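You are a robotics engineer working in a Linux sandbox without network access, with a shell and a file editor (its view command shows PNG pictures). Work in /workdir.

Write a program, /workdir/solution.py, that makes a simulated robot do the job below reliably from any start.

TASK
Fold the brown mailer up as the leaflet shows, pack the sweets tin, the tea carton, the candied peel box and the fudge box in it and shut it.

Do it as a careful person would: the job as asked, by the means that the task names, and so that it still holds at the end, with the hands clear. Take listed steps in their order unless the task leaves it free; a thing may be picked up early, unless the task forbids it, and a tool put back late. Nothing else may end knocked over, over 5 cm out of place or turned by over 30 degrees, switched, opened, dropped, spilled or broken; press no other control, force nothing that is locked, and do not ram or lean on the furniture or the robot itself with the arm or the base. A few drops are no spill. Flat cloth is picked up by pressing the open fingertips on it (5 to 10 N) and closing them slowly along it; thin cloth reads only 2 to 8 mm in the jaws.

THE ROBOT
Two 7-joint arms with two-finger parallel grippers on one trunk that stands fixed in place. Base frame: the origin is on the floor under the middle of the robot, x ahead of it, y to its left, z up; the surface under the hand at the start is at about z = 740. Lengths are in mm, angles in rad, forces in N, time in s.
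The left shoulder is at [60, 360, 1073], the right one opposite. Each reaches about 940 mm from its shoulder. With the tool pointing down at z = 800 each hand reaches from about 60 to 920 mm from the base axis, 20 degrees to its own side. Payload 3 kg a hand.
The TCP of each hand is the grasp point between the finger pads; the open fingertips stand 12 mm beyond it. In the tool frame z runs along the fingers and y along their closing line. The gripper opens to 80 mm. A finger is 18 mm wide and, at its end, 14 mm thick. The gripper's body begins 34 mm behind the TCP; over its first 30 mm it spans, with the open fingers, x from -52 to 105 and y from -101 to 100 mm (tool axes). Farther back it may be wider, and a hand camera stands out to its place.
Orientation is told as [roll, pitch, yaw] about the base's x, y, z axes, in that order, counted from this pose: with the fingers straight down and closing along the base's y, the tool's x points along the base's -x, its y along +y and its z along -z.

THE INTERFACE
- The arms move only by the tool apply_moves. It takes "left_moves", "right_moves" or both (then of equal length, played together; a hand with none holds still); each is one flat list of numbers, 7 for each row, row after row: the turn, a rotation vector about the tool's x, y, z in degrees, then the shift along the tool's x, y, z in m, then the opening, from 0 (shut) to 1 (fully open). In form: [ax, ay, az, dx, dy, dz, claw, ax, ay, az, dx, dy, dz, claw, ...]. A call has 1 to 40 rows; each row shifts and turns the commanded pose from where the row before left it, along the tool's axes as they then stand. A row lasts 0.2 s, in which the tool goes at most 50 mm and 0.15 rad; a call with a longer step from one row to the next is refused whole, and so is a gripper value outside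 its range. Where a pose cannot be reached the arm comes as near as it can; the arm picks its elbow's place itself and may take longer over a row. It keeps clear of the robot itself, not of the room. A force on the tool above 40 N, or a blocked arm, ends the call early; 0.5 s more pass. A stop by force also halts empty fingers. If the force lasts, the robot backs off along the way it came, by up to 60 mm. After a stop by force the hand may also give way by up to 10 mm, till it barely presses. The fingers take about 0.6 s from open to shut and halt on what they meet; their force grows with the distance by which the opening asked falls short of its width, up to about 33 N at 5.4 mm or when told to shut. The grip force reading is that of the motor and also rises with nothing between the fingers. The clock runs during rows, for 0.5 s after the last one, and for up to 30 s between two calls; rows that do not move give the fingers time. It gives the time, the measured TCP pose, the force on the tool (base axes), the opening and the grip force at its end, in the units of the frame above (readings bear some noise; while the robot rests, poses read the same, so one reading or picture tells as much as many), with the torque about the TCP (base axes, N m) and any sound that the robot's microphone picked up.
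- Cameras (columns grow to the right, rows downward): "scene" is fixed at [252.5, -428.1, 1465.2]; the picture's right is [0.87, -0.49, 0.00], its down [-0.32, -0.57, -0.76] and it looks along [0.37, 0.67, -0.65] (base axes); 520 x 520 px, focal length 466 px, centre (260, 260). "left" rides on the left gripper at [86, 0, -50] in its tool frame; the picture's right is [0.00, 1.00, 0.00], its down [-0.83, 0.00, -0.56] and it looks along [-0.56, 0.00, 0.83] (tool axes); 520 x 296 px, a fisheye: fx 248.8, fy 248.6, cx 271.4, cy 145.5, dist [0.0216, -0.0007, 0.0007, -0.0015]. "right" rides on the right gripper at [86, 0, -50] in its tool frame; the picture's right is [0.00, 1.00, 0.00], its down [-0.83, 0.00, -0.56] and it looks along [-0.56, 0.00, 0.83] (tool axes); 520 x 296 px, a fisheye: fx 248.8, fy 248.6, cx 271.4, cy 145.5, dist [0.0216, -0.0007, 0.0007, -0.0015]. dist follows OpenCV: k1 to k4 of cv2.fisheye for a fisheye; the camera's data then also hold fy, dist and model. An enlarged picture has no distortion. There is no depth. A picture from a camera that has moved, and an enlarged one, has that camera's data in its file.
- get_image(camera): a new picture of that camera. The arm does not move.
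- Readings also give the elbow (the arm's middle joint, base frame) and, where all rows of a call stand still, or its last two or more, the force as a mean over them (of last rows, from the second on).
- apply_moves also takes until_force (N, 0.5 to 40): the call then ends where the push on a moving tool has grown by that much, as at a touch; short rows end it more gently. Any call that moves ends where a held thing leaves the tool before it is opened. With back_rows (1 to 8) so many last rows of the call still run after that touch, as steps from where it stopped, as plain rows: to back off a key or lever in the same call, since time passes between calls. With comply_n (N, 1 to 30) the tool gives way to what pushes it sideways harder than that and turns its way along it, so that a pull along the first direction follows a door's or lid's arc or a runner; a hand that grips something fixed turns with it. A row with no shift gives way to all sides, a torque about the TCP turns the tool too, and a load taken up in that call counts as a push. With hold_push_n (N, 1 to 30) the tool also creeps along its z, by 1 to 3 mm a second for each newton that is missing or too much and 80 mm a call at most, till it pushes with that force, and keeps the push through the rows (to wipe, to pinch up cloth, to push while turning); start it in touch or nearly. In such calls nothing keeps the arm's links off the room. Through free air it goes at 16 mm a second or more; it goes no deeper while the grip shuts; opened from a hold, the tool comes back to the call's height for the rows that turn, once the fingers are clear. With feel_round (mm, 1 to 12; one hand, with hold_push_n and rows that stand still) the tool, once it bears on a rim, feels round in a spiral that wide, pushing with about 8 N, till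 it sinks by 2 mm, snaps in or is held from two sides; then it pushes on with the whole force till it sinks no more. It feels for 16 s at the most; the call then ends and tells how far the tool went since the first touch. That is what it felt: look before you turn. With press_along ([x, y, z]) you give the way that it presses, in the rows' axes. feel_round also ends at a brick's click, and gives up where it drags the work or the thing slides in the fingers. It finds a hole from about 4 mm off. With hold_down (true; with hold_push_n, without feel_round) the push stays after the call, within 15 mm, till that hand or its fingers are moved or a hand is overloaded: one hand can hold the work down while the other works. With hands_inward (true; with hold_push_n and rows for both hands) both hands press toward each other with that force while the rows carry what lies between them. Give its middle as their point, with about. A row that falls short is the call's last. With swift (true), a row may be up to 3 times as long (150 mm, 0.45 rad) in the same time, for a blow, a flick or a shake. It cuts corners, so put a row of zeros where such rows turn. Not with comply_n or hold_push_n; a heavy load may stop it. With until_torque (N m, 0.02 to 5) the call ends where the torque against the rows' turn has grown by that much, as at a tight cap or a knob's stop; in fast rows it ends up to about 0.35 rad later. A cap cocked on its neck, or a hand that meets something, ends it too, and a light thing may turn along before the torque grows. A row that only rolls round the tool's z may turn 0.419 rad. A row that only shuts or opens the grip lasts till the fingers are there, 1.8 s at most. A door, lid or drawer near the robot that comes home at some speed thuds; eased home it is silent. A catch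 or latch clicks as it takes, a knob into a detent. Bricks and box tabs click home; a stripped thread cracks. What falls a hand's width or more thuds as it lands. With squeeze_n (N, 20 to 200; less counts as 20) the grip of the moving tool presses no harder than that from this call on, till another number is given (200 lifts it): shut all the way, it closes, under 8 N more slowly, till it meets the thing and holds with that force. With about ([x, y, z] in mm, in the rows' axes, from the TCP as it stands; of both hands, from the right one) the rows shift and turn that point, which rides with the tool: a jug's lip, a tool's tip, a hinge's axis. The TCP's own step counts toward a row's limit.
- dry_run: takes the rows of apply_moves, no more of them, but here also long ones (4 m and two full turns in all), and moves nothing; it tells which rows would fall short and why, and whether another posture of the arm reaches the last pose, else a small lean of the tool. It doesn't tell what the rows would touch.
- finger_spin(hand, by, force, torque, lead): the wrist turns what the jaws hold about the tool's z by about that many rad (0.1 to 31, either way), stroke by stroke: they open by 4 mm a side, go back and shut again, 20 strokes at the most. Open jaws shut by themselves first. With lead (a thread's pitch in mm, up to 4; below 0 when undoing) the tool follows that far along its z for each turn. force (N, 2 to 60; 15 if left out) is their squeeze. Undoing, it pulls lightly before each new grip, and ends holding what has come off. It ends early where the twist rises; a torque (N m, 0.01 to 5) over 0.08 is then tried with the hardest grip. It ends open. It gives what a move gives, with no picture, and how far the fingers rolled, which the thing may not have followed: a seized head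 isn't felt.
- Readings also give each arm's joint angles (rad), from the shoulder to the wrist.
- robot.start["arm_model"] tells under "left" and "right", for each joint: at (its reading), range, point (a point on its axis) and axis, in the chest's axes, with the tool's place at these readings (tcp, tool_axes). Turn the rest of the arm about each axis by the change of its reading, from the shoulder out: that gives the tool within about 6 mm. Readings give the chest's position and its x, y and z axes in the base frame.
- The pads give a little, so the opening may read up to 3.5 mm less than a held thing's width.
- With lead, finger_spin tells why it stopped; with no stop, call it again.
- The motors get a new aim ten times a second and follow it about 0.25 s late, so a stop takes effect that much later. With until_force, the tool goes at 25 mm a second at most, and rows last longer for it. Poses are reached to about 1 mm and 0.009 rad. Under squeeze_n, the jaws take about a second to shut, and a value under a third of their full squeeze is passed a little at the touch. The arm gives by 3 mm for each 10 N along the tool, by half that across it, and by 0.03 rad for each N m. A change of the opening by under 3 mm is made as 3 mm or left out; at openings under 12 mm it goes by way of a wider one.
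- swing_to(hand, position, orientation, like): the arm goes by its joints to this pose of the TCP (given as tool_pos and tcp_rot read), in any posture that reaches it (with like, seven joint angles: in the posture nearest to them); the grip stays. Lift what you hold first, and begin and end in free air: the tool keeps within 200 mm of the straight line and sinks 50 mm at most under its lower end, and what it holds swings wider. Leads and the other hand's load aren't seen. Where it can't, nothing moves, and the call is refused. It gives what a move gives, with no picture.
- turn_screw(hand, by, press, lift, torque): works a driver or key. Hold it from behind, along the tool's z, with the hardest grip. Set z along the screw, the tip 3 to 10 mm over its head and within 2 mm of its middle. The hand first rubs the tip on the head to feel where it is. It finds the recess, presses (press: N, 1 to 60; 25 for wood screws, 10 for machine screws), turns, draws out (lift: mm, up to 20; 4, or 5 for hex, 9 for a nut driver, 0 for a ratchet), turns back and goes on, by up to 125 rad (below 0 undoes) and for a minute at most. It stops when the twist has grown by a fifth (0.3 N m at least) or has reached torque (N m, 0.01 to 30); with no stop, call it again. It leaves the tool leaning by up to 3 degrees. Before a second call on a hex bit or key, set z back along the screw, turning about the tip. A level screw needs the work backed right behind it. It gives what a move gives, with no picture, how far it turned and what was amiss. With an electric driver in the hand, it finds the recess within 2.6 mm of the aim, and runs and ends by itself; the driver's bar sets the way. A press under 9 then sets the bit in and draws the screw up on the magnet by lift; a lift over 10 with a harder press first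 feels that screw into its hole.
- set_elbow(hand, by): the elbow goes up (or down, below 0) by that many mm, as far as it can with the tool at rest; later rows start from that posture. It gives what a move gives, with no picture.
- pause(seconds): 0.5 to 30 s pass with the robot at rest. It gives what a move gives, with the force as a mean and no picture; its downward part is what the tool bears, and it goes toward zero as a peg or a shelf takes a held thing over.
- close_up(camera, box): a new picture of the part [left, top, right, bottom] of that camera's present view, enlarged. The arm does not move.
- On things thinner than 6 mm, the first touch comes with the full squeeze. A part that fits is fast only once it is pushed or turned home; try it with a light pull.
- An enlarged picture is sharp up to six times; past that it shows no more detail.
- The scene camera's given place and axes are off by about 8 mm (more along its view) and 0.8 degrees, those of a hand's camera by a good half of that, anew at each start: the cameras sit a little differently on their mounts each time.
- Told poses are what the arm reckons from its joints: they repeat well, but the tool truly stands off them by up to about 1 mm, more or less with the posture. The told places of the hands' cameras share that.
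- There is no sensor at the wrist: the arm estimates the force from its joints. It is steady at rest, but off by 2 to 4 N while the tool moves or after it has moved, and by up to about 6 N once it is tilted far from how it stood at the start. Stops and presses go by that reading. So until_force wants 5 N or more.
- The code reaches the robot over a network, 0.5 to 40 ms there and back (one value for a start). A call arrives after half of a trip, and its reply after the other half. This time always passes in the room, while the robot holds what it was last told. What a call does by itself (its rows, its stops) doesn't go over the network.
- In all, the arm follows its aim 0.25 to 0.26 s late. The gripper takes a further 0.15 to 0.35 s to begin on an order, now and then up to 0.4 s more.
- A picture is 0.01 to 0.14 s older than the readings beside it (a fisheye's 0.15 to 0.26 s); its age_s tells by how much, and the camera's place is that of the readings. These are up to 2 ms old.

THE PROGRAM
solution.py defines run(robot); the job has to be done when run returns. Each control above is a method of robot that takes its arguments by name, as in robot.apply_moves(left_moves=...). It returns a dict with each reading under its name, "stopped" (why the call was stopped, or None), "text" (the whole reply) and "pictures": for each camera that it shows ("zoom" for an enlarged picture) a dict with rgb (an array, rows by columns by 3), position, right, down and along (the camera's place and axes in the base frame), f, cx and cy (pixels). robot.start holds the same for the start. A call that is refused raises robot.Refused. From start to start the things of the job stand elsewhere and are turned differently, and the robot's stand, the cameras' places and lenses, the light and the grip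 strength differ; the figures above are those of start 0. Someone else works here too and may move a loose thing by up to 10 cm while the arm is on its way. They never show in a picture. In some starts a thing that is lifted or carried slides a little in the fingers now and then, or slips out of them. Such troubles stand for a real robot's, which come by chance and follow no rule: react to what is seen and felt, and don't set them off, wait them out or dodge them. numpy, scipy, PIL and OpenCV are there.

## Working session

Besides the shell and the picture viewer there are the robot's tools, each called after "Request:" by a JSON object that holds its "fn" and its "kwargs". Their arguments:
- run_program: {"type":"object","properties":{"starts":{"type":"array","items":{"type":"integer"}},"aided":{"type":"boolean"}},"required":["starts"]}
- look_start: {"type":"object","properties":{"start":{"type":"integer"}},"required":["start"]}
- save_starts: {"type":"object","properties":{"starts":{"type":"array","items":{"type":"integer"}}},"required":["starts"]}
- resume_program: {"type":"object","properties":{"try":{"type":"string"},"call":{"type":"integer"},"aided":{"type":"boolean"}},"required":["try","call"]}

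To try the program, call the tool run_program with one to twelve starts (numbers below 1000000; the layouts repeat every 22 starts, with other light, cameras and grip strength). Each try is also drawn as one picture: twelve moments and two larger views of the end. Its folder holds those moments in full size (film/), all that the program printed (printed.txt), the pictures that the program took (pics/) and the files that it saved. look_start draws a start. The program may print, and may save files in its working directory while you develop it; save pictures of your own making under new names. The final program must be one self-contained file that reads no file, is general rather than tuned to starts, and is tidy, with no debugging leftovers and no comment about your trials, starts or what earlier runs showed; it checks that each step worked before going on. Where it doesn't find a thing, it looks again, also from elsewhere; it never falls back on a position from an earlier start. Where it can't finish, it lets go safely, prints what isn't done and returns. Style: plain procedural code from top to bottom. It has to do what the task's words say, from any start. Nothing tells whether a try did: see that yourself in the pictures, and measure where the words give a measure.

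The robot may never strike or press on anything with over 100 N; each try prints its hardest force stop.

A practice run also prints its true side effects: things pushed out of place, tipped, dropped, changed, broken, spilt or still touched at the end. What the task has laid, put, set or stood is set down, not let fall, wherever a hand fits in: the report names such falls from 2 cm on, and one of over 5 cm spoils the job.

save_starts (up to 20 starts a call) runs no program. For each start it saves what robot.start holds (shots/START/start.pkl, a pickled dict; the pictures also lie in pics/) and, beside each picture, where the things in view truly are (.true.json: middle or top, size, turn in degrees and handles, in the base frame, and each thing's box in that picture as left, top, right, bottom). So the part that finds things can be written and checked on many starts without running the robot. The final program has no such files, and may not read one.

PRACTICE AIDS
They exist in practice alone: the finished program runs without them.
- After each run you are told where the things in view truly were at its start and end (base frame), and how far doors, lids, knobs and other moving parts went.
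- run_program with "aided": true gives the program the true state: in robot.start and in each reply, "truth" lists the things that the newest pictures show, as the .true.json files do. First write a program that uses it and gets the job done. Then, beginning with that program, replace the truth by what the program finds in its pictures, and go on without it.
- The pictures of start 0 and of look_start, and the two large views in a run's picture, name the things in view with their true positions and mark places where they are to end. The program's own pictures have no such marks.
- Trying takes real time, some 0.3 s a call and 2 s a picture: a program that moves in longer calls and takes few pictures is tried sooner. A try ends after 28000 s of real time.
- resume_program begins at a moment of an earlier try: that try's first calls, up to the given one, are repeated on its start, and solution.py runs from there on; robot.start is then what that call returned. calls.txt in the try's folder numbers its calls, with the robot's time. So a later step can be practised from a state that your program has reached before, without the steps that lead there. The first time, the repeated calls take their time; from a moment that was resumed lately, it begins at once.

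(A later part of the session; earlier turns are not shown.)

View /workdir/start0/pics/000_scene.png

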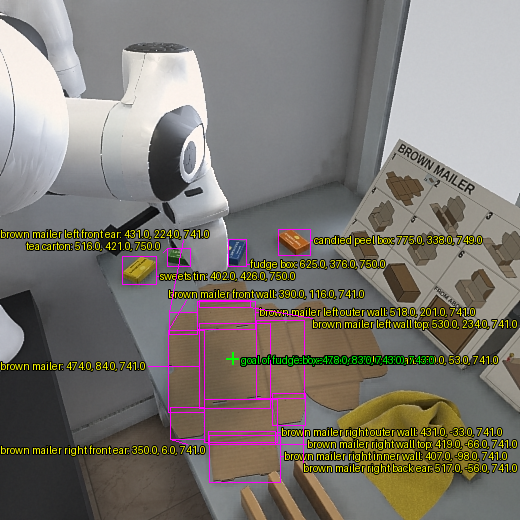

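Request:
{"fn": "run_program", "kwargs": {"starts": [1,4,7,12], "aided": true}}

```text
start 1: the program ran to its end; ended at 826 s after 441 calls; force stops 1, the hardest at 40 N; side effects: none; picture: runs/085_start1/film.png
truly, at the start (base frame, mm): brown mailer middle [434.0, 127.0, 741.0], turned -100.0 degrees; sweets tin middle [633.0, 286.0, 750.0], turned -161.0 degrees; brown mailer inside top [438.0, 126.0, 743.0], turned -100.0 degrees; tea carton middle [424.0, 451.0, 750.0], turned 10.0 degrees; candied peel box middle [514.0, 452.0, 749.0], turned -110.0 degrees; fudge box middle [674.0, 453.0, 750.0], turned 148.0 degrees; brown mailer right back ear middle [502.0, -4.0, 741.0], turned to 0.0 degrees (shut 90.0, open 0.0); brown mailer back wall middle [524.0, 111.0, 741.0], turned to -0.0 degrees (shut 90.0, open 0.0); brown mailer right outer wall middle [412.0, 4.0, 741.0], turned to -0.0 degrees (shut 90.0, open 0.0); brown mailer right wall top middle [406.0, -31.0, 741.0], turned to 0.0 degrees (shut 90.0, open 0.0); brown mailer right lid wing middle [593.0, -9.0, 741.0], turned to 0.0 degrees (shut 90.0, open 0.0); brown mailer lid middle [611.0, 95.0, 741.0], turned to -0.0 degrees (shut 90.0, open 0.0); brown mailer right inner wall middle [400.0, -65.0, 741.0], turned to 0.0 degrees (shut 90.0, open 0.0); brown mailer right front ear middle [326.0, 28.0, 741.0], turned to -0.0 degrees (shut 90.0, open 0.0); brown mailer front wall middle [346.0, 143.0, 741.0], turned to 0.0 degrees (shut 90.0, open 0.0); brown mailer left back ear middle [543.0, 225.0, 741.0], turned to 0.0 degrees (shut 90.0, open 0.0)
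truly, at the end (base frame, mm): brown mailer middle [496.0, 84.0, 741.0], turned -103.0 degrees; holder side middle [375.0, -235.0, 766.0], turned -90.0 degrees; holder side middle [421.0, -235.0, 766.0], turned -90.0 degrees; brown mailer left wall top middle [516.0, 172.0, 805.0], turned to 79.1 degrees (shut 90.0, open 0.0); brown mailer right wall top middle [476.0, -4.0, 805.0], turned to 77.7 degrees (shut 90.0, open 0.0); holder side middle [467.0, -235.0, 766.0], turned -90.0 degrees; brown mailer left front ear middle [484.0, 180.0, 772.0], turned to 89.5 degrees (shut 90.0, open 0.0); brown mailer right front ear middle [444.0, 4.0, 772.0], turned to 89.5 degrees (shut 90.0, open 0.0); brown mailer left outer wall middle [517.0, 175.0, 773.0], turned to 89.7 degrees (shut 90.0, open 0.0); brown mailer right outer wall middle [475.0, -7.0, 773.0], turned to 89.7 degrees (shut 90.0, open 0.0); brown mailer left inner wall middle [515.0, 169.0, 775.0], turned to 100.1 degrees (shut 90.0, open 0.0); brown mailer left lid wing middle [515.0, 162.0, 779.0], turned to 94.9 degrees (shut 90.0, open 0.0); brown mailer right inner wall middle [477.0, 0.0, 775.0], turned to 101.5 degrees (shut 90.0, open 0.0); brown mailer right lid wing middle [479.0, 7.0, 779.0], turned to 96.0 degrees (shut 90.0, open 0.0); brown mailer lid middle [496.0, 84.0, 802.0], turned to 91.1 degrees (shut 90.0, open 0.0); brown mailer front wall middle [438.0, 98.0, 773.0], turned to 89.2 degrees (shut 90.0, open 0.0)
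truly, parts that move: brown mailer right back ear turns from 90 (shut) to 0 (open) degrees: 0 at the start, -4.8 to 134.7 on the way, 89.5 at the end; brown mailer back wall turns from 90 (shut) to 0 (open) degrees: -0 at the start, -0 to 137.8 on the way, 91.2 at the end; brown mailer right outer wall turns from 90 (shut) to 0 (open) degrees: -0 at the start, -0.3 to 90.4 on the way, 89.7 at the end; brown mailer right wall top turns from 90 (shut) to 0 (open) degrees: 0 at the start, -0.3 to 98.2 on the way, 77.7 at the end; brown mailer right lid wing turns from 90 (shut) to 0 (open) degrees: 0 at the start, 0 to 167.1 on the way, 96 at the end; brown mailer lid turns from 90 (shut) to 0 (open) degrees: -0 at the start, -1.8 to 91.1 on the way, 91.1 at the end; brown mailer right inner wall turns from 90 (shut) to 0 (open) degrees: 0 at the start, 0 to 111.2 on the way, 101.5 at the end; brown mailer right front ear turns from 90 (shut) to 0 (open) degrees: -0 at the start, -53.9 to 143 on the way, 89.5 at the end
e=76 l=-3   | off -2.7,0.8,0.4
-- 3 at call 136
[159 t=303] q0.66 (489.7,86.9,-104.5) fw=85 lfe=81 rfe=83 bw=72 lbe=76 rbe=79   | off -2.3,1.2,-0.5
-- 4 at call 159
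[191 t=365] q0.69 (484.9,89.5,-104.4) fw=89 lfe=93 rfe=82 bw=90 lbe=94 rbe=78 low=88 lwt=80 liw=100 c2  | off -3.9,1.0,-0.4 lbe!90
-- 5 at call 191
[218 t=417] q0.53 (483.1,89.5,-104.4) fw=90 lfe=91 rfe=87 bw=91 lbe=92 rbe=85 low=87 lwt=80 liw=100 row=91 rwt=80 riw=100 c2  | off -1.9,1.7,-0.4
-- 6 at call 218
[230 t=441] q0.72 (483.0,88.4,-104.7) fw=94 lfe=88 rfe=87 bw=89 lbe=91 rbe=83 low=91 lwt=80 liw=100 row=88 rwt=80 riw=100 c2  | off -0.8,1.8,-0.7 fw!89
[248 t=470] q0.71 (483.0,87.9,-104.6) fw=95 lfe=87 rfe=87 bw=89 lbe=90 rbe=83 low=92 lwt=80 liw=100 row=87 rwt=80 riw=100 c2  | off -1.4,1.7,-0.6 fw!89
[267 t=503] q0.72 (482.9,87.8,-104.7) fw=95 lfe=87 rfe=87 bw=89 lbe=89 rbe=82 low=92 lwt=80 liw=100 row=87 rwt=80 riw=100 c2  | off -1.3,1.7,-0.7 fw!89
[297 t=560] q0.71 (482.9,88.0,-104.7) fw=95 lfe=87 rfe=87 bw=89 lbe=87 rbe=82 low=92 lwt=80 liw=100 row=86 rwt=80 riw=100 c2  | off -1.5,1.6,-0.7 fw!89
-- 7 at call 303
[325 t=608] q0.56 (481.5,90.1,-104.0) fw=90 lfe=86 rfe=83 bw=90 lbe=86 rbe=82 low=89 lwt=80 liw=100 row=90 rwt=80 riw=100 lw=102   | off -3.3,0.7,-0.0 lw!95 rfe!90
-- 8 at call 325
[347 t=649] q0.52 (481.0,91.1,-104.3) fw=90 lfe=86 rfe=82 bw=90 lbe=86 rbe=83 low=89 lwt=80 liw=100 row=90 rwt=80 riw=100 lw=102 rw=98   | off -3.5,1.2,-0.3 lw!95 rfe!90
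-- 9 at call 347
[362 t=680] q0.54 (504.5,84.8,-104.5) fw=86 lfe=85 rfe=84 bw=92 lbe=86 rbe=83 low=87 lwt=80 liw=100 row=90 rwt=80 riw=100 lw=101 rw=98 t=42   | off -3.1,0.7,-0.5 lw!95 rfe!90 lfe!90
-- 10 at call 362
[382 t=717] q0.56 (497.7,84.5,-103.1) fw=88 lfe=83 rfe=87 bw=92 lbe=86 rbe=86 l=122 low=85 lwt=80 liw=100 row=93 rwt=80 riw=100 lw=102 rw=100 t=44   | off -0.8,1.5,-0.1 low!90 lfe!90
[401 t=752] q0.58 (497.4,84.1,-103.0) fw=89 lfe=83 rfe=89 bw=91 lbe=85 rbe=88 l=121 low=84 lwt=80 liw=100 row=93 rwt=80 riw=100 lw=103 rw=101 t=46   | off -0.4,1.3,-0.0 lfe!90 low!90
[420 t=787] q0.59 (497.2,83.7,-103.0) fw=90 lfe=82 rfe=90 bw=91 lbe=85 rbe=89 l=121 low=84 lwt=80 liw=100 row=93 rwt=80 riw=100 lw=104 rw=102 t=46   | off -0.0,1.3,-0.0 lfe!90 low!90
[439 t=822] q0.62 (497.1,83.5,-103.0) fw=90 lfe=82 rfe=90 bw=91 lbe=84 rbe=89 l=121 low=84 lwt=80 liw=100 row=94 rwt=80 riw=100 lw=104 rw=103 t=47   | off 0.2,1.2,-0.0 lfe!90 low!90
Stopped, as shutting the lid did not work. Not done: shutting the lid.
real 1787 cpu 79 clock 826.3

start 4: the program ran to its end; ended at 940 s after 483 calls; force stops 0; side effects: none; picture: runs/085_start4/film.png
truly, at the start (base frame, mm): brown mailer middle [512.0, 138.0, 741.0], turned -94.0 degrees; sweets tin middle [727.0, 327.0, 750.0], turned 27.0 degrees; brown mailer inside top [516.0, 138.0, 743.0], turned -94.0 degrees; tea carton middle [656.0, 502.0, 750.0], turned -172.0 degrees; candied peel box middle [506.0, 443.0, 749.0], turned -76.0 degrees; fudge box middle [786.0, 435.0, 750.0], turned 158.0 degrees; brown mailer right outer wall middle [504.0, 13.0, 741.0], turned to -0.0 degrees (shut 90.0, open 0.0); brown mailer right wall top middle [502.0, -21.0, 741.0], turned to 0.0 degrees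 (shut 90.0, open 0.0); brown mailer right inner wall middle [500.0, -56.0, 741.0], turned to 0.0 degrees (shut 90.0, open 0.0); brown mailer right back ear middle [594.0, 16.0, 741.0], turned to 0.0 degrees (shut 90.0, open 0.0); brown mailer right front ear middle [416.0, 28.0, 741.0], turned to -0.0 degrees (shut 90.0, open 0.0); brown mailer back wall middle [603.0, 132.0, 741.0], turned to -0.0 degrees (shut 90.0, open 0.0); holder side middle [521.0, -185.0, 766.0], turned -90.0 degrees; holder side middle [567.0, -185.0, 766.0], turned -90.0 degrees; holder side middle [475.0, -185.0, 766.0], turned -90.0 degrees; brown mailer right lid wing middle [685.0, 22.0, 741.0], turned to 0.0 degrees (shut 90.0, open 0.0)
truly, at the end (base frame, mm): brown mailer middle [542.0, 144.0, 741.0], turned -106.0 degrees; brown mailer right wall top middle [517.0, 57.0, 805.0], turned to 75.9 degrees (shut 90.0, open 0.0); brown mailer left wall top middle [566.0, 231.0, 805.0], turned to 79.9 degrees (shut 90.0, open 0.0); holder side middle [475.0, -185.0, 766.0], turned -90.0 degrees; holder side middle [521.0, -185.0, 766.0], turned -90.0 degrees; brown mailer right outer wall middle [517.0, 54.0, 773.0], turned to 89.7 degrees (shut 90.0, open 0.0); brown mailer left outer wall middle [567.0, 234.0, 773.0], turned to 89.6 degrees (shut 90.0, open 0.0); brown mailer right lid wing middle [521.0, 67.0, 780.0], turned to 95.5 degrees (shut 90.0, open 0.0); brown mailer right inner wall middle [518.0, 61.0, 775.0], turned to 103.2 degrees (shut 90.0, open 0.0); brown mailer left lid wing middle [564.0, 221.0, 780.0], turned to 94.5 degrees (shut 90.0, open 0.0); brown mailer left inner wall middle [565.0, 227.0, 775.0], turned to 99.4 degrees (shut 90.0, open 0.0); holder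 side middle [567.0, -185.0, 766.0], turned -90.0 degrees; brown mailer lid middle [542.0, 144.0, 803.0], turned to 90.6 degrees (shut 90.0, open 0.0); brown mailer tuck flap middle [488.0, 159.0, 773.0], turned to 89.0 degrees (shut 90.0, open 0.0); brown mailer front wall middle [485.0, 160.0, 773.0], turned to 89.2 degrees (shut 90.0, open 0.0); brown mailer back wall middle [598.0, 128.0, 773.0], turned to 91.0 degrees (shut 90.0, open 0.0)
truly, parts that move: brown mailer right outer wall turns from 90 (shut) to 0 (open) degrees: -0 at the start, -0.7 to 90.4 on the way, 89.7 at the end; brown mailer right wall top turns from 90 (shut) to 0 (open) degrees: 0 at the start, -0.3 to 90.2 on the way, 75.9 at the end; brown mailer right inner wall turns from 90 (shut) to 0 (open) degrees: 0 at the start, 0 to 111.2 on the way, 103.2 at the end; brown mailer right back ear turns from 90 (shut) to 0 (open) degrees: 0 at the start, -3.9 to 130.3 on the way, 89.5 at the end; brown mailer right front ear turns from 90 (shut) to 0 (open) degrees: -0 at the start, -30.8 to 144.7 on the way, 89.5 at the end; brown mailer back wall turns from 90 (shut) to 0 (open) degrees: -0 at the start, -0 to 137.2 on the way, 91 at the end; brown mailer right lid wing turns from 90 (shut) to 0 (open) degrees: 0 at the start, 0 to 172 on the way, 95.5 at the end; brown mailer left front ear turns from 90 (shut) to 0 (open) degrees: -0 at the start, -30.8 to 153.7 on the way, 89.5 at the end
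00   | off -0.6,0.9,-0.3 rfe!90 lfe!90
[229 t=491] q0.64 (524.3,136.5,-94.5) fw=89 lfe=84 rfe=83 bw=88 lbe=83 rbe=83 l=4 low=89 lwt=80 liw=100 row=137 rwt=37 riw=9   | off 0.5,0.3,-0.5 rwt!77 rfe!90 lfe!90 row!90
[258 t=549] q0.70 (524.8,137.8,-94.9) fw=89 lfe=83 rfe=84 bw=89 lbe=82 rbe=84 low=90 lwt=80 liw=100 row=88 rwt=80 riw=100   | off -0.8,0.7,0.1 rwt!76 lfe!90 rfe!90
-- 6 at call 258
[270 t=573] q0.76 (524.9,137.3,-95.2) fw=89 lfe=80 rfe=82 bw=90 lbe=81 rbe=82 low=89 lwt=80 liw=100 row=88 rwt=80 riw=100   | off -0.4,0.9,-0.2 lfe!90 lbe!90
[289 t=607] q0.70 (525.2,137.5,-95.1) fw=89 lfe=79 rfe=81 bw=90 lbe=80 rbe=81 low=90 lwt=80 liw=100 row=88 rwt=80 riw=100   | off -0.6,1.1,-0.1 lfe!90 lbe!90
[307 t=635] q0.79 (541.0,144.5,-104.6) fw=89 lfe=80 rfe=80 bw=89 lbe=81 rbe=80 low=91 lwt=80 liw=100 row=88 rwt=80 riw=100   | off -0.7,0.9,-0.6 lfe!90 lbe!90
[338 t=685] q0.71 (540.9,144.8,-104.7) fw=90 lfe=80 rfe=80 bw=89 lbe=80 rbe=80 low=91 lwt=80 liw=100 row=88 rwt=80 riw=100   | off -1.0,0.7,-0.7 lfe!90 lbe!90
-- 7 at call 344
[367 t=734] q0.69 (541.0,145.0,-104.6) fw=90 lfe=81 rfe=81 bw=89 lbe=80 rbe=81 low=90 lwt=80 liw=100 row=88 rwt=80 riw=100 lw=97   | off -1.2,0.7,0.4 rwt!76 rfe!90 lfe!90
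-- 8 at call 367
[389 t=771] q0.72 (540.1,145.7,-105.2) fw=90 lfe=82 rfe=81 bw=89 lbe=80 rbe=82 low=90 lwt=80 liw=100 row=88 rwt=80 riw=100 lw=97 rw=95   | off -1.0,0.9,-0.2 rwt!76 rfe!90 lfe!90
-- 9 at call 389
[404 t=799] q0.72 (543.8,144.6,-105.8) fw=90 lfe=83 rfe=82 bw=89 lbe=81 rbe=82 low=91 lwt=80 liw=100 row=88 rwt=80 riw=100 lw=97 rw=95 t=53   | off -0.8,0.6,0.2 rwt!76 rfe!90 lfe!90
-- 10 at call 404
[424 t=835] q0.72 (542.5,144.8,-106.0) fw=89 lfe=83 rfe=82 bw=91 lbe=81 rbe=84 l=116 low=90 lwt=80 liw=100 row=89 rwt=80 riw=100 lw=98 rw=96 t=53   | off -0.9,0.3,0.0 rwt!76 rfe!90 lfe!90
[443 t=869] q0.70 (542.5,144.8,-105.9) fw=89 lfe=83 rfe=82 bw=91 lbe=81 rbe=84 l=114 low=90 lwt=80 liw=100 row=89 rwt=80 riw=100 lw=99 rw=96 t=52   | off -0.9,0.2,0.1 rwt!76 rfe!90 lfe!90 lw!94
[462 t=902] q0.71 (542.4,144.8,-106.0) fw=89 lfe=82 rfe=82 bw=91 lbe=81 rbe=84 l=114 low=90 lwt=80 liw=100 row=89 rwt=80 riw=100 lw=99 rw=96 t=51   | off -0.9,0.2,0.0 rwt!76 rfe!90 lfe!90 lw!94
[481 t=936] q0.74 (542.6,144.7,-106.0) fw=89 lfe=83 rfe=82 bw=91 lbe=81 rbe=84 l=115 low=90 lwt=80 liw=100 row=89 rwt=80 riw=100 lw=100 rw=96 t=50   | off -0.9,0.4,0.0 rwt!76 rfe!90 lfe!90 lw!94
Stopped, as shutting the lid did not work. Not done: shutting the lid.
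real 2193 cpu 100 clock 940.4

start 7: the program ran to its end; ended at 604 s after 309 calls; force stops 0; side effects: none; picture: runs/085_start7/film.png
truly, at the start (base frame, mm): brown mailer middle [670.0, 107.0, 741.0], turned 20.0 degrees; sweets tin middle [487.0, 434.0, 750.0], turned 136.0 degrees; brown mailer inside top [668.0, 111.0, 743.0], turned 20.0 degrees; tea carton middle [794.0, 498.0, 750.0], turned 18.0 degrees; candied peel box middle [626.0, 461.0, 749.0], turned -33.0 degrees; fudge box middle [758.0, 399.0, 750.0], turned -88.0 degrees; brown mailer left inner wall middle [487.0, 40.0, 741.0], turned to 0.0 degrees (shut 90.0, open 0.0); brown mailer tuck flap middle [578.0, 355.0, 741.0], turned to -0.0 degrees (shut 90.0, open 0.0); brown mailer left wall top middle [520.0, 52.0, 741.0], turned to 0.0 degrees (shut 90.0, open 0.0); brown mailer left lid wing middle [508.0, 239.0, 741.0], turned to 0.0 degrees (shut 90.0, open 0.0); brown mailer left outer wall middle [552.0, 64.0, 741.0], turned to -0.0 degrees (shut 90.0, open 0.0); brown mailer left front ear middle [592.0, -17.0, 741.0], turned to -0.0 degrees (shut 90.0, open 0.0); brown mailer left back ear middle [530.0, 150.0, 741.0], turned to 0.0 degrees (shut 90.0, open 0.0); brown mailer lid middle [607.0, 275.0, 741.0], turned to -0.0 degrees (shut 90.0, open 0.0); brown mailer front wall middle [701.0, 23.0, 741.0], turned to 0.0 degrees (shut 90.0, open 0.0); holder side middle [475.0, -235.0, 766.0], turned -90.0 degrees
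truly, at the end (base frame, mm): brown mailer middle [521.0, 126.0, 741.0], turned -92.0 degrees; sweets tin middle [520.0, 97.0, 753.0], turned -3.0 degrees; brown mailer inside top [525.0, 126.0, 743.0], turned -92.0 degrees; tea carton middle [794.0, 498.0, 750.0], turned 18.0 degrees; candied peel box middle [524.0, 96.0, 772.0], turned -2.0 degrees; fudge box middle [526.0, 164.0, 753.0], turned -3.0 degrees; brown mailer left lid wing middle [583.0, 230.0, 863.0], turned to 1.3 degrees (shut 90.0, open 0.0); brown mailer tuck flap middle [581.0, 124.0, 947.0], turned to 0.4 degrees (shut 90.0, open 0.0); brown mailer left wall top middle [523.0, 216.0, 805.0], turned to 79.8 degrees (shut 90.0, open 0.0); brown mailer right lid wing middle [578.0, 19.0, 863.0], turned to 0.1 degrees (shut 90.0, open 0.0); brown mailer lid middle [581.0, 125.0, 862.0], turned to 0.3 degrees (shut 90.0, open 0.0); brown mailer left front ear middle [490.0, 217.0, 772.0], turned to 89.5 degrees (shut 90.0, open 0.0); brown mailer left outer wall middle [523.0, 220.0, 773.0], turned to 89.6 degrees (shut 90.0, open 0.0); brown mailer left inner wall middle [523.0, 213.0, 775.0], turned to 99.4 degrees (shut 90.0, open 0.0); brown mailer right wall top middle [518.0, 36.0, 805.0], turned to 79.3 degrees (shut 90.0, open 0.0); brown mailer front wall middle [461.0, 128.0, 773.0], turned to 89.3 degrees (shut 90.0, open 0.0)
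truly, parts that move: brown mailer left inner wall turns from 90 (shut) to 0 (open) degrees: 0 at the start, 0 to 110 on the way, 99.4 at the end; brown mailer tuck flap turns from 90 (shut) to 0 (open) degrees: -0 at the start, -0.9 to 3.6 on the way, 0.4 at the end; brown mailer left wall top turns from 90 (shut) to 0 (open) degrees: 0 at the start, -0.3 to 98 on the way, 79.8 at the end; brown mailer left lid wing turns from 90 (shut) to 0 (open) degrees: 0 at the start, 0 to 1.3 on the way, 1.3 at the end; brown mailer left outer wall turns from 90 (shut) to 0 (open) degrees: -0 at the start, -0 to 90.4 on the way, 89.6 at the end; brown mailer left front ear turns from 90 (shut) to 0 (open) degrees: -0 at the start, -35.4 to 154.8 on the way, 89.5 at the end; brown mailer left back ear turns from 90 (shut) to 0 (open) degrees: 0 at the start, -4.5 to 136.2 on the way, 89.5 at the end; brown mailer lid turns from 90 (shut) to 0 (open) degrees: -0 at the start, -0.6 to 11.5 on the way, 0.3 at the end
[126 t=251] q0.54 (522.4,126.4,-91.9) fw=75 lfe=91 rfe=-17 bw=71 lbe=77 rbe=-4 l=7   | off 1.5,1.5,0.1
-- 3 at call 126
[148 t=296] q0.66 (524.5,125.2,-91.0) fw=81 lfe=89 rfe=81 bw=70 lbe=77 rbe=76   | off 2.8,0.6,-0.0
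-- 4 at call 148
[180 t=358] q0.70 (522.1,123.8,-91.0) fw=88 lfe=89 rfe=81 bw=86 lbe=89 rbe=76 l=4 low=90 lwt=80 liw=100 c2  | off 3.2,1.2,0.0
-- 5 at call 180
[207 t=409] q0.73 (520.6,123.8,-90.9) fw=90 lfe=86 rfe=86 bw=89 lbe=87 rbe=85 low=91 lwt=80 liw=100 row=89 rwt=80 riw=100 c2  | off 2.2,1.6,0.1
-- 6 at call 207
[219 t=436] q0.58 (523.3,130.8,-92.3) fw=89 lfe=82 rfe=86 bw=89 lbe=83 rbe=84 low=92 lwt=80 liw=100 row=85 rwt=80 riw=100 c2  | off -3.8,2.3,-1.3 lfe!90 lbe!90
[238 t=468] q0.60 (523.5,129.7,-92.2) fw=88 lfe=80 rfe=85 bw=90 lbe=82 rbe=83 low=94 lwt=80 liw=100 row=83 rwt=80 riw=100 c2  | off -3.8,2.3,-0.2 low!90 lfe!90 lbe!90
[268 t=522] q0.58 (523.3,129.7,-92.2) fw=89 lfe=79 rfe=84 bw=91 lbe=82 rbe=82 low=96 lwt=80 liw=100 row=83 rwt=80 riw=100 c2  | off -3.8,2.1,-0.2 low!90 lfe!90 lbe!90
While packing the tea carton: the left hand has no clear way to its next place.
While packing the tea carton: the left hand has no clear way to its next place.
While packing the tea carton: the left hand has no clear way to its next place.
While packing the tea carton: the left hand has no clear way to its next place.
While packing the tea carton: the left hand has no clear way to its next place.
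While packing the tea carton: the left hand has no clear way to its next place.
While packing the tea carton: the left hand has no clear way to its next place.
While packing the tea carton: the left hand has no clear way to its next place.
While packing the tea carton: the left hand has no clear way to its next place.
While packing the tea carton: the left hand has no clear way to its next place.
While packing the tea carton: the left hand has no clear way to its next place.
While packing the tea carton: the left hand has no clear way to its next place.
While packing the tea carton: the left hand has no clear way to its next place.
While packing the tea carton: the left hand has no clear way to its next place.
While packing the tea carton: the left hand has no clear way to its next place.
While packing the tea carton: the left hand has no clear way to its next place.
Stopped, as not all of the goods are packed. Not done: packing the goods, folding the left wing, folding the right wing, folding the tuck, shutting the lid.
real 1399 cpu 88 clock 604.2

start 12: the program ran to its end; ended at 477 s after 211 calls; force stops 0; side effects: nh side0 tipped; nh side1 tipped; nh side2 tipped; nh side2 was pushed out of place; nh side1 was pushed out of place; nh side0 was pushed out of place; picture: runs/085_start12/film.png
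truly, at the start (base frame, mm): brown mailer middle [552.0, -346.0, 741.0], turned -137.0 degrees; sweets tin middle [700.0, -66.0, 750.0], turned 157.0 degrees; brown mailer inside top [555.0, -349.0, 743.0], turned -137.0 degrees; tea carton middle [766.0, 4.0, 750.0], turned -50.0 degrees; candied peel box middle [863.0, -293.0, 749.0], turned 97.0 degrees; fudge box middle [846.0, -113.0, 750.0], turned -148.0 degrees; brown mailer right back ear middle [527.0, -490.0, 741.0], turned to 0.0 degrees (shut 90.0, open 0.0); brown mailer right outer wall middle [460.0, -431.0, 741.0], turned to -0.0 degrees (shut 90.0, open 0.0); brown mailer right wall top middle [435.0, -454.0, 741.0], turned to 0.0 degrees (shut 90.0, open 0.0); brown mailer right inner wall middle [410.0, -477.0, 741.0], turned to 0.0 degrees (shut 90.0, open 0.0); brown mailer right lid wing middle [597.0, -550.0, 741.0], turned to 0.0 degrees (shut 90.0, open 0.0); brown mailer back wall middle [614.0, -413.0, 741.0], turned to -0.0 degrees (shut 90.0, open 0.0); brown mailer right front ear middle [406.0, -359.0, 741.0], turned to -0.0 degrees (shut 90.0, open 0.0); brown mailer left front ear middle [577.0, -202.0, 741.0], turned to -0.0 degrees (shut 90.0, open 0.0); holder side middle [305.0, -567.0, 766.0], turned -135.0 degrees; brown mailer lid middle [674.0, -478.0, 741.0], turned to -0.0 degrees (shut 90.0, open 0.0)
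truly, at the end (base frame, mm): brown mailer middle [463.0, -348.0, 755.0], turned -75.0 degrees; sweets tin middle [700.0, -66.0, 750.0], turned 157.0 degrees; brown mailer inside top [467.0, -347.0, 756.0], turned -75.0 degrees; tea carton middle [766.0, 4.0, 750.0], turned -50.0 degrees; candied peel box middle [863.0, -293.0, 749.0], turned 97.0 degrees; fudge box middle [846.0, -113.0, 750.0], turned -148.0 degrees; brown mailer right front ear middle [432.0, -475.0, 799.0], turned to -12.8 degrees (shut 90.0, open 0.0); brown mailer left front ear middle [375.0, -251.0, 799.0], turned to -9.8 degrees (shut 90.0, open 0.0); brown mailer left inner wall middle [413.0, -160.0, 753.0], turned to -1.4 degrees (shut 90.0, open 0.0); brown mailer right inner wall middle [512.0, -536.0, 756.0], turned to 0.4 degrees (shut 90.0, open 0.0); brown mailer left wall top middle [422.0, -193.0, 755.0], turned to -1.4 degrees (shut 90.0, open 0.0); brown mailer right wall top middle [503.0, -503.0, 755.0], turned to 0.5 degrees (shut 90.0, open 0.0); brown mailer left outer wall middle [431.0, -227.0, 755.0], turned to -0.3 degrees (shut 90.0, open 0.0); brown mailer right outer wall middle [494.0, -469.0, 755.0], turned to 0.2 degrees (shut 90.0, open 0.0); napkin middle [469.0, -693.0, 757.0], its own corners [[465.0, -715.0, 740.0], [432.0, -790.0, 768.0], [324.0, -690.0, 741.0], [465.0, -578.0, 741.0]], 32% lying open; brown mailer left back ear middle [518.0, -214.0, 742.0], turned to 1.0 degrees (shut 90.0, open 0.0)
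truly, parts that move: brown mailer right back ear turns from 90 (shut) to 0 (open) degrees: 0 at the start, 0 to 0.3 on the way, 0.3 at the end; brown mailer right outer wall turns from 90 (shut) to 0 (open) degrees: -0 at the start, -0 to 2.5 on the way, 0.2 at the end; brown mailer right wall top turns from 90 (shut) to 0 (open) degrees: 0 at the start, 0 to 0.7 on the way, 0.5 at the end; brown mailer right inner wall turns from 90 (shut) to 0 (open) degrees: 0 at the start, 0 to 0.5 on the way, 0.4 at the end; brown mailer right lid wing turns from 90 (shut) to 0 (open) degrees: 0 at the start, 0 to 0.5 on the way, 0.5 at the end; brown mailer back wall turns from 90 (shut) to 0 (open) degrees: -0 at the start, -0 to 61.3 on the way, 12.9 at the end; brown mailer right front ear turns from 90 (shut) to 0 (open) degrees: -0 at the start, -29.7 to -0 on the way, -12.8 at the end; brown mailer left front ear turns from 90 (shut) to 0 (open) degrees: -0 at the start, -29.7 to -0 on the way, -9.8 at the end
[13] survey (553.2,-343.6,-137.1)   | off -2.5,-0.9,-0.1 {'swe': (701, -64, -22), 'tea': (766, 6, -50), 'can': (862, -290, 98), 'fud': (847, -111, 32)}
-- 0 at call 13
[31 t=41] q0.78 (490.2,-301.4,-134.6)    | off -1.3,-1.0,0.4
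[53 t=86] q0.71 (492.4,-303.0,-135.1) fw=85 lfe=-12 rfe=-12   | off -1.7,-1.1,-0.1
-- 1 at call 53
[66 t=112] q0.73 (493.9,-323.0,-86.4) fw=86 lfe=-13 rfe=-13   | off -0.9,1.0,0.6
[99 t=179] q0.49 (403.6,-277.6,-114.8) fw=90 lfe=-14   | off -1.5,-0.1,0.2 tilt 10 fw!79
[112 t=225] q0.56 (503.6,-338.1,-66.2) fw=91 lfe=-13 rfe=3   | off -0.6,0.9,0.8 tilt 10 rfe!-13
[145 t=294] q0.48 (488.0,-341.6,-69.5) fw=93 rfe=-11   | off -0.4,0.2,0.5 tilt 12 lfe!-13
[178 t=386] q0.46 (475.4,-344.9,-72.5) fw=95 rfe=-10   | off -0.3,-0.5,0.5 tilt 13 lfe!-13
[211 t=477] q0.47 (462.3,-347.5,-75.1) fw=94 rfe=-10   | off -0.6,-0.5,-0.1 tilt 13 lfe!-10
Stopped, as raising the back wall did not work. Not done: raising the back wall, folding the left ears in, folding the right ears in, rolling the left side wall over, rolling the right side wall over, packing the goods, folding the left wing, folding the right wing, folding the tuck, shutting the lid.
real 1124 cpu 130 clock 477.0
```

View /workdir/runs/085_start1/film.png

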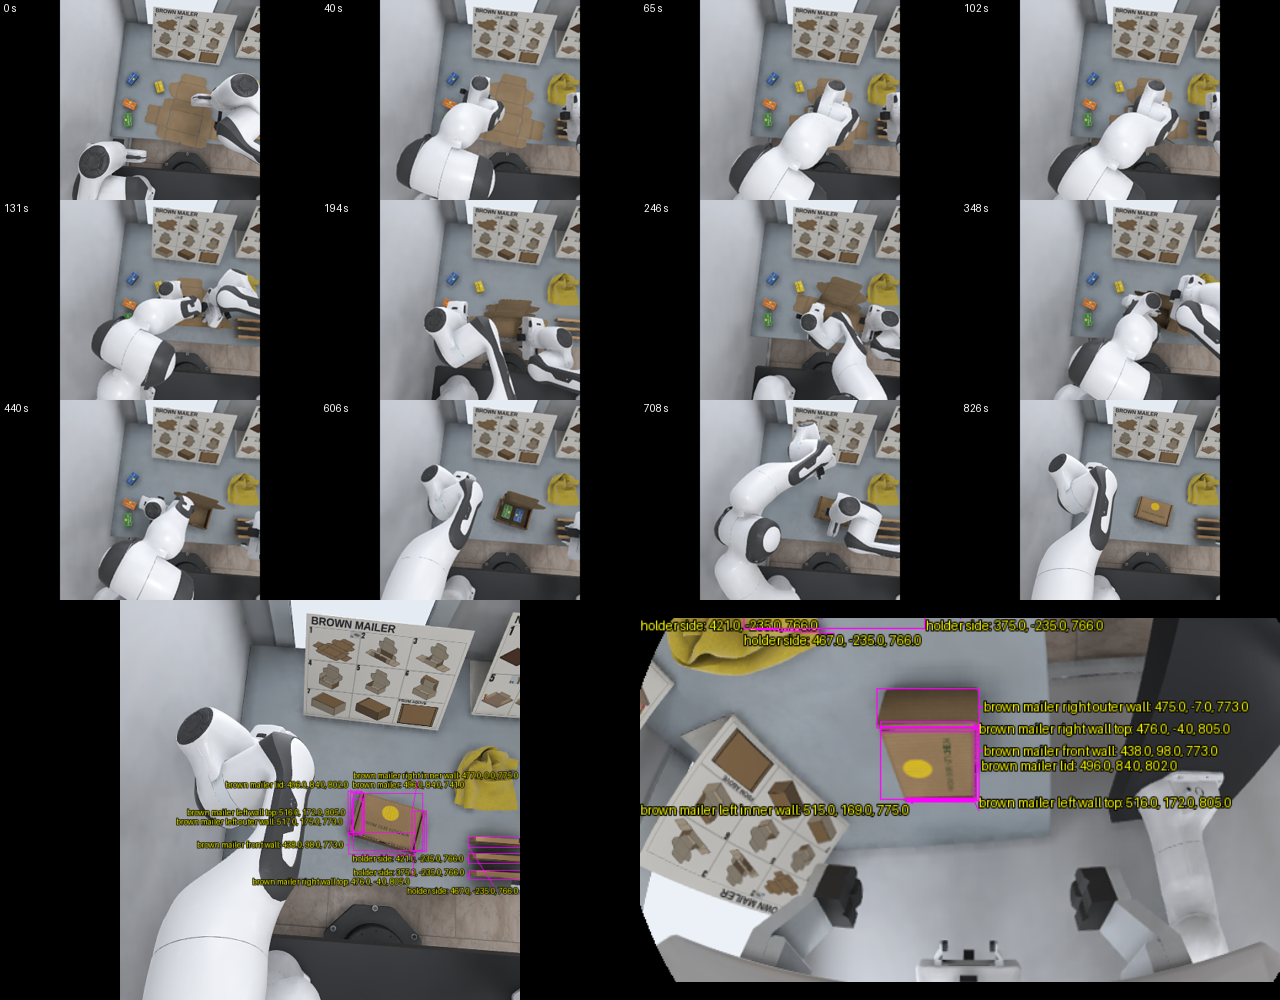

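View /workdir/runs/085_start12/film.png

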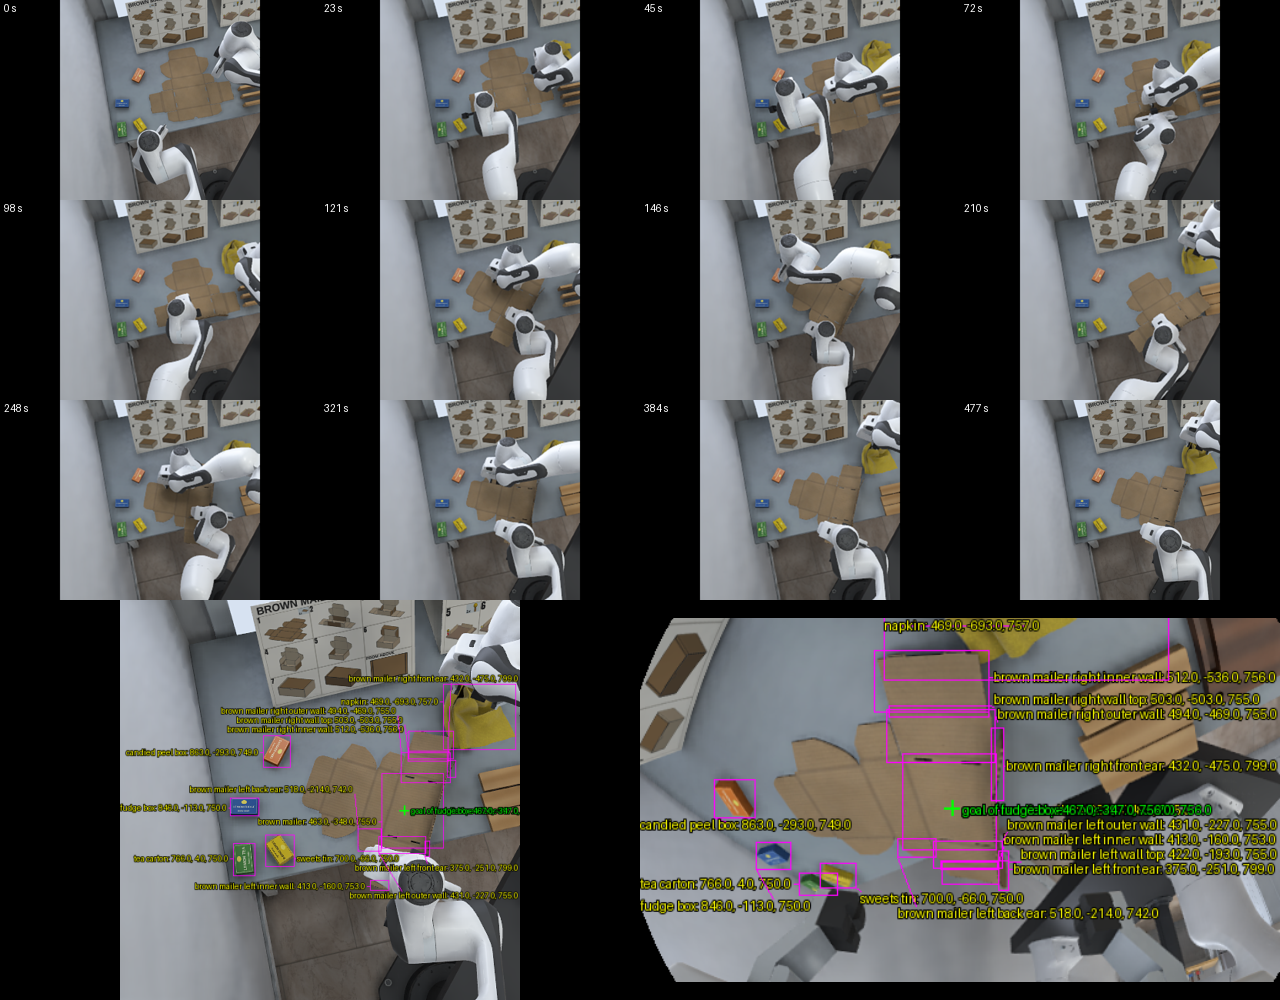

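```bash
cd /workdir; for i in 1 4 7; do echo == $i; head -22 runs/085_start$i/printed.txt | cut -c1-200; done
```

```text
== 1
[11] survey (435.4,129.5,-100.3)   | off -2.7,0.9,-0.3 {'swe': (635, 288, 19), 'tea': (427, 454, 11), 'can': (516, 454, 69), 'fud': (677, 454, 146)}
-- 0 at call 11
   STOP 17 apply_moves stopped in row 4 (right hand): the force on the tool passed its limit at 40 N (the reading
While moving the mailer: stopped in row 4 (right hand): the force on the tool passed its limit at 40 N (the readings are from after the stop).
[27 t=36] q0.77 (435.7,129.2,-100.2)    | off -2.5,1.2,-0.2
[45 t=61] q0.75 (409.7,106.4,-90.2)    | off -2.4,1.7,-0.2
[67 t=107] q0.71 (412.1,105.8,-89.6) fw=90 lfe=-24 rfe=-25   | off -2.8,1.1,0.4
-- 1 at call 67
[100 t=182] q0.58 (409.1,107.0,-88.6) fw=90 lfe=-24 rfe=-25 bw=77 lbe=-4   | off -3.0,1.1,0.4
-- 2 at call 100
[113 t=209] q0.65 (488.0,87.0,-104.5) fw=89 lfe=-23 rfe=-25 bw=73 lbe=-3   | off -2.2,0.5,-0.5
[136 t=255] q0.67 (488.4,87.4,-104.6) fw=86 lfe=80 rfe=-25 bw=73 lbe=76 l=-3   | off -2.7,0.8,0.4
-- 3 at call 136
[159 t=303] q0.66 (489.7,86.9,-104.5) fw=85 lfe=81 rfe=83 bw=72 lbe=76 rbe=79   | off -2.3,1.2,-0.5
-- 4 at call 159
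[191 t=365] q0.69 (484.9,89.5,-104.4) fw=89 lfe=93 rfe=82 bw=90 lbe=94 rbe=78 low=88 lwt=80 liw=100 c2  | off -3.9,1.0,-0.4 lbe!90
-- 5 at call 191
[218 t=417] q0.53 (483.1,89.5,-104.4) fw=90 lfe=91 rfe=87 bw=91 lbe=92 rbe=85 low=87 lwt=80 liw=100 row=91 rwt=80 riw=100 c2  | off -1.9,1.7,-0.4
-- 6 at call 218
[230 t=441] q0.72 (483.0,88.4,-104.7) fw=94 lfe=88 rfe=87 bw=89 lbe=91 rbe=83 low=91 lwt=80 liw=100 row=88 rwt=80 riw=100 c2  | off -0.8,1.8,-0.7 fw!89
[248 t=470] q0.71 (483.0,87.9,-104.6) fw=95 lfe=87 rfe=87 bw=89 lbe=90 rbe=83 low=92 lwt=80 liw=100 row=87 rwt=80 riw=100 c2  | off -1.4,1.7,-0.6 fw!89
[267 t=503] q0.72 (482.9,87.8,-104.7) fw=95 lfe=87 rfe=87 bw=89 lbe=89 rbe=82 low=92 lwt=80 liw=100 row=87 rwt=80 riw=100 c2  | off -1.3,1.7,-0.7 fw!89
== 4
[11] survey (512.0,138.3,-93.6)   | off -0.3,-0.0,0.4 {'swe': (728, 326, 26), 'tea': (658, 502, 9), 'can': (507, 442, 104), 'fud': (787, 435, 157)}
-- 0 at call 11
[34 t=61] q0.76 (514.9,137.4,-92.9) fw=85 lfe=-14 rfe=-14   | off 0.6,-0.1,0.1
-- 1 at call 34
[67 t=132] q0.65 (511.1,138.1,-91.7) fw=85 lfe=-14 rfe=-14 bw=76 lbe=-3   | off 0.9,0.1,0.3
-- 2 at call 67
[90 t=183] q0.77 (522.2,135.4,-94.6) fw=76 lfe=86 rfe=-15 bw=68 lbe=76   | off 0.6,0.3,0.4
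-- 3 at call 90
[112 t=251] q0.72 (527.0,135.4,-93.5) fw=78 lfe=86 rfe=81 bw=69 lbe=77 rbe=76   | off 0.6,0.0,0.5
-- 4 at call 112
[144 t=312] q0.66 (526.1,135.8,-93.7) fw=88 lfe=89 rfe=80 bw=89 lbe=89 rbe=76 low=90 lwt=80 liw=100 c2  | off -0.8,1.0,-0.7
-- 5 at call 144
[171 t=365] q0.66 (524.4,136.4,-94.0) fw=89 lfe=88 rfe=81 bw=88 lbe=87 rbe=78 l=3 low=90 lwt=80 liw=100 row=112 rwt=37 riw=38 c2  | off -0.4,0.3,-0.0 rwt!79 rfe!90 row!90
[200 t=429] q0.73 (523.9,136.5,-94.3) fw=89 lfe=85 rfe=84 bw=89 lbe=85 rbe=84 low=90 lwt=80 liw=100 row=89 rwt=80 riw=100   | off -0.6,0.9,-0.3 rfe!90 lfe!90
[229 t=491] q0.64 (524.3,136.5,-94.5) fw=89 lfe=84 rfe=83 bw=88 lbe=83 rbe=83 l=4 low=89 lwt=80 liw=100 row=137 rwt=37 riw=9   | off 0.5,0.3,-0.5 rwt!77 rfe!90 lfe!90 row!90
[258 t=549] q0.70 (524.8,137.8,-94.9) fw=89 lfe=83 rfe=84 bw=89 lbe=82 rbe=84 low=90 lwt=80 liw=100 row=88 rwt=80 riw=100   | off -0.8,0.7,0.1 rwt!76 lfe!90 rfe!90
-- 6 at call 258
[270 t=573] q0.76 (524.9,137.3,-95.2) fw=89 lfe=80 rfe=82 bw=90 lbe=81 rbe=82 low=89 lwt=80 liw=100 row=88 rwt=80 riw=100   | off -0.4,0.9,-0.2 lfe!90 lbe!90
[289 t=607] q0.70 (525.2,137.5,-95.1) fw=89 lfe=79 rfe=81 bw=90 lbe=80 rbe=81 low=90 lwt=80 liw=100 row=88 rwt=80 riw=100   | off -0.6,1.1,-0.1 lfe!90 lbe!90
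[307 t=635] q0.79 (541.0,144.5,-104.6) fw=89 lfe=80 rfe=80 bw=89 lbe=81 rbe=80 low=91 lwt=80 liw=100 row=88 rwt=80 riw=100   | off -0.7,0.9,-0.6 lfe!90 lbe!90
[338 t=685] q0.71 (540.9,144.8,-104.7) fw=90 lfe=80 rfe=80 bw=89 lbe=80 rbe=80 low=91 lwt=80 liw=100 row=88 rwt=80 riw=100   | off -1.0,0.7,-0.7 lfe!90 lbe!90
-- 7 at call 344
== 7
[11] survey (671.0,104.3,20.1)   | off -0.0,-2.9,0.1 {'swe': (491, 433, 136), 'tea': (797, 496, 19), 'can': (629, 458, 147), 'fud': (759, 396, 94)}
-- 0 at call 11
[29 t=49] q0.79 (594.1,83.1,-28.1)    | off 2.3,-2.1,-0.1
[47 t=79] q0.65 (511.3,126.6,-90.5)    | off 1.4,0.3,-0.5
[70 t=128] q0.62 (513.3,126.9,-90.1) fw=86 lfe=-14 rfe=-16   | off 1.1,0.3,-0.1
-- 1 at call 70
[103 t=200] q0.64 (510.8,126.3,-89.0) fw=85 lfe=-14 rfe=-16 bw=77   | off 3.7,1.7,-0.0
-- 2 at call 103
[126 t=251] q0.54 (522.4,126.4,-91.9) fw=75 lfe=91 rfe=-17 bw=71 lbe=77 rbe=-4 l=7   | off 1.5,1.5,0.1
-- 3 at call 126
[148 t=296] q0.66 (524.5,125.2,-91.0) fw=81 lfe=89 rfe=81 bw=70 lbe=77 rbe=76   | off 2.8,0.6,-0.0
-- 4 at call 148
[180 t=358] q0.70 (522.1,123.8,-91.0) fw=88 lfe=89 rfe=81 bw=86 lbe=89 rbe=76 l=4 low=90 lwt=80 liw=100 c2  | off 3.2,1.2,0.0
-- 5 at call 180
[207 t=409] q0.73 (520.6,123.8,-90.9) fw=90 lfe=86 rfe=86 bw=89 lbe=87 rbe=85 low=91 lwt=80 liw=100 row=89 rwt=80 riw=100 c2  | off 2.2,1.6,0.1
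-- 6 at call 207
[219 t=436] q0.58 (523.3,130.8,-92.3) fw=89 lfe=82 rfe=86 bw=89 lbe=83 rbe=84 low=92 lwt=80 liw=100 row=85 rwt=80 riw=100 c2  | off -3.8,2.3,-1.3 lfe!90 lbe!90
[238 t=468] q0.60 (523.5,129.7,-92.2) fw=88 lfe=80 rfe=85 bw=90 lbe=82 rbe=83 low=94 lwt=80 liw=100 row=83 rwt=80 riw=100 c2  | off -3.8,2.3,-0.2 low!90 lfe!90 lbe!90
[268 t=522] q0.58 (523.3,129.7,-92.2) fw=89 lfe=79 rfe=84 bw=91 lbe=82 rbe=82 low=96 lwt=80 liw=100 row=83 rwt=80 riw=100 c2  | off -3.8,2.1,-0.2 low!90 lfe!90 lbe!90
While packing the tea carton: the left hand has no clear way to its next place.
While packing the tea carton: the left hand has no clear way to its next place.
While packing the tea carton: the left hand has no clear way to its next place.
```

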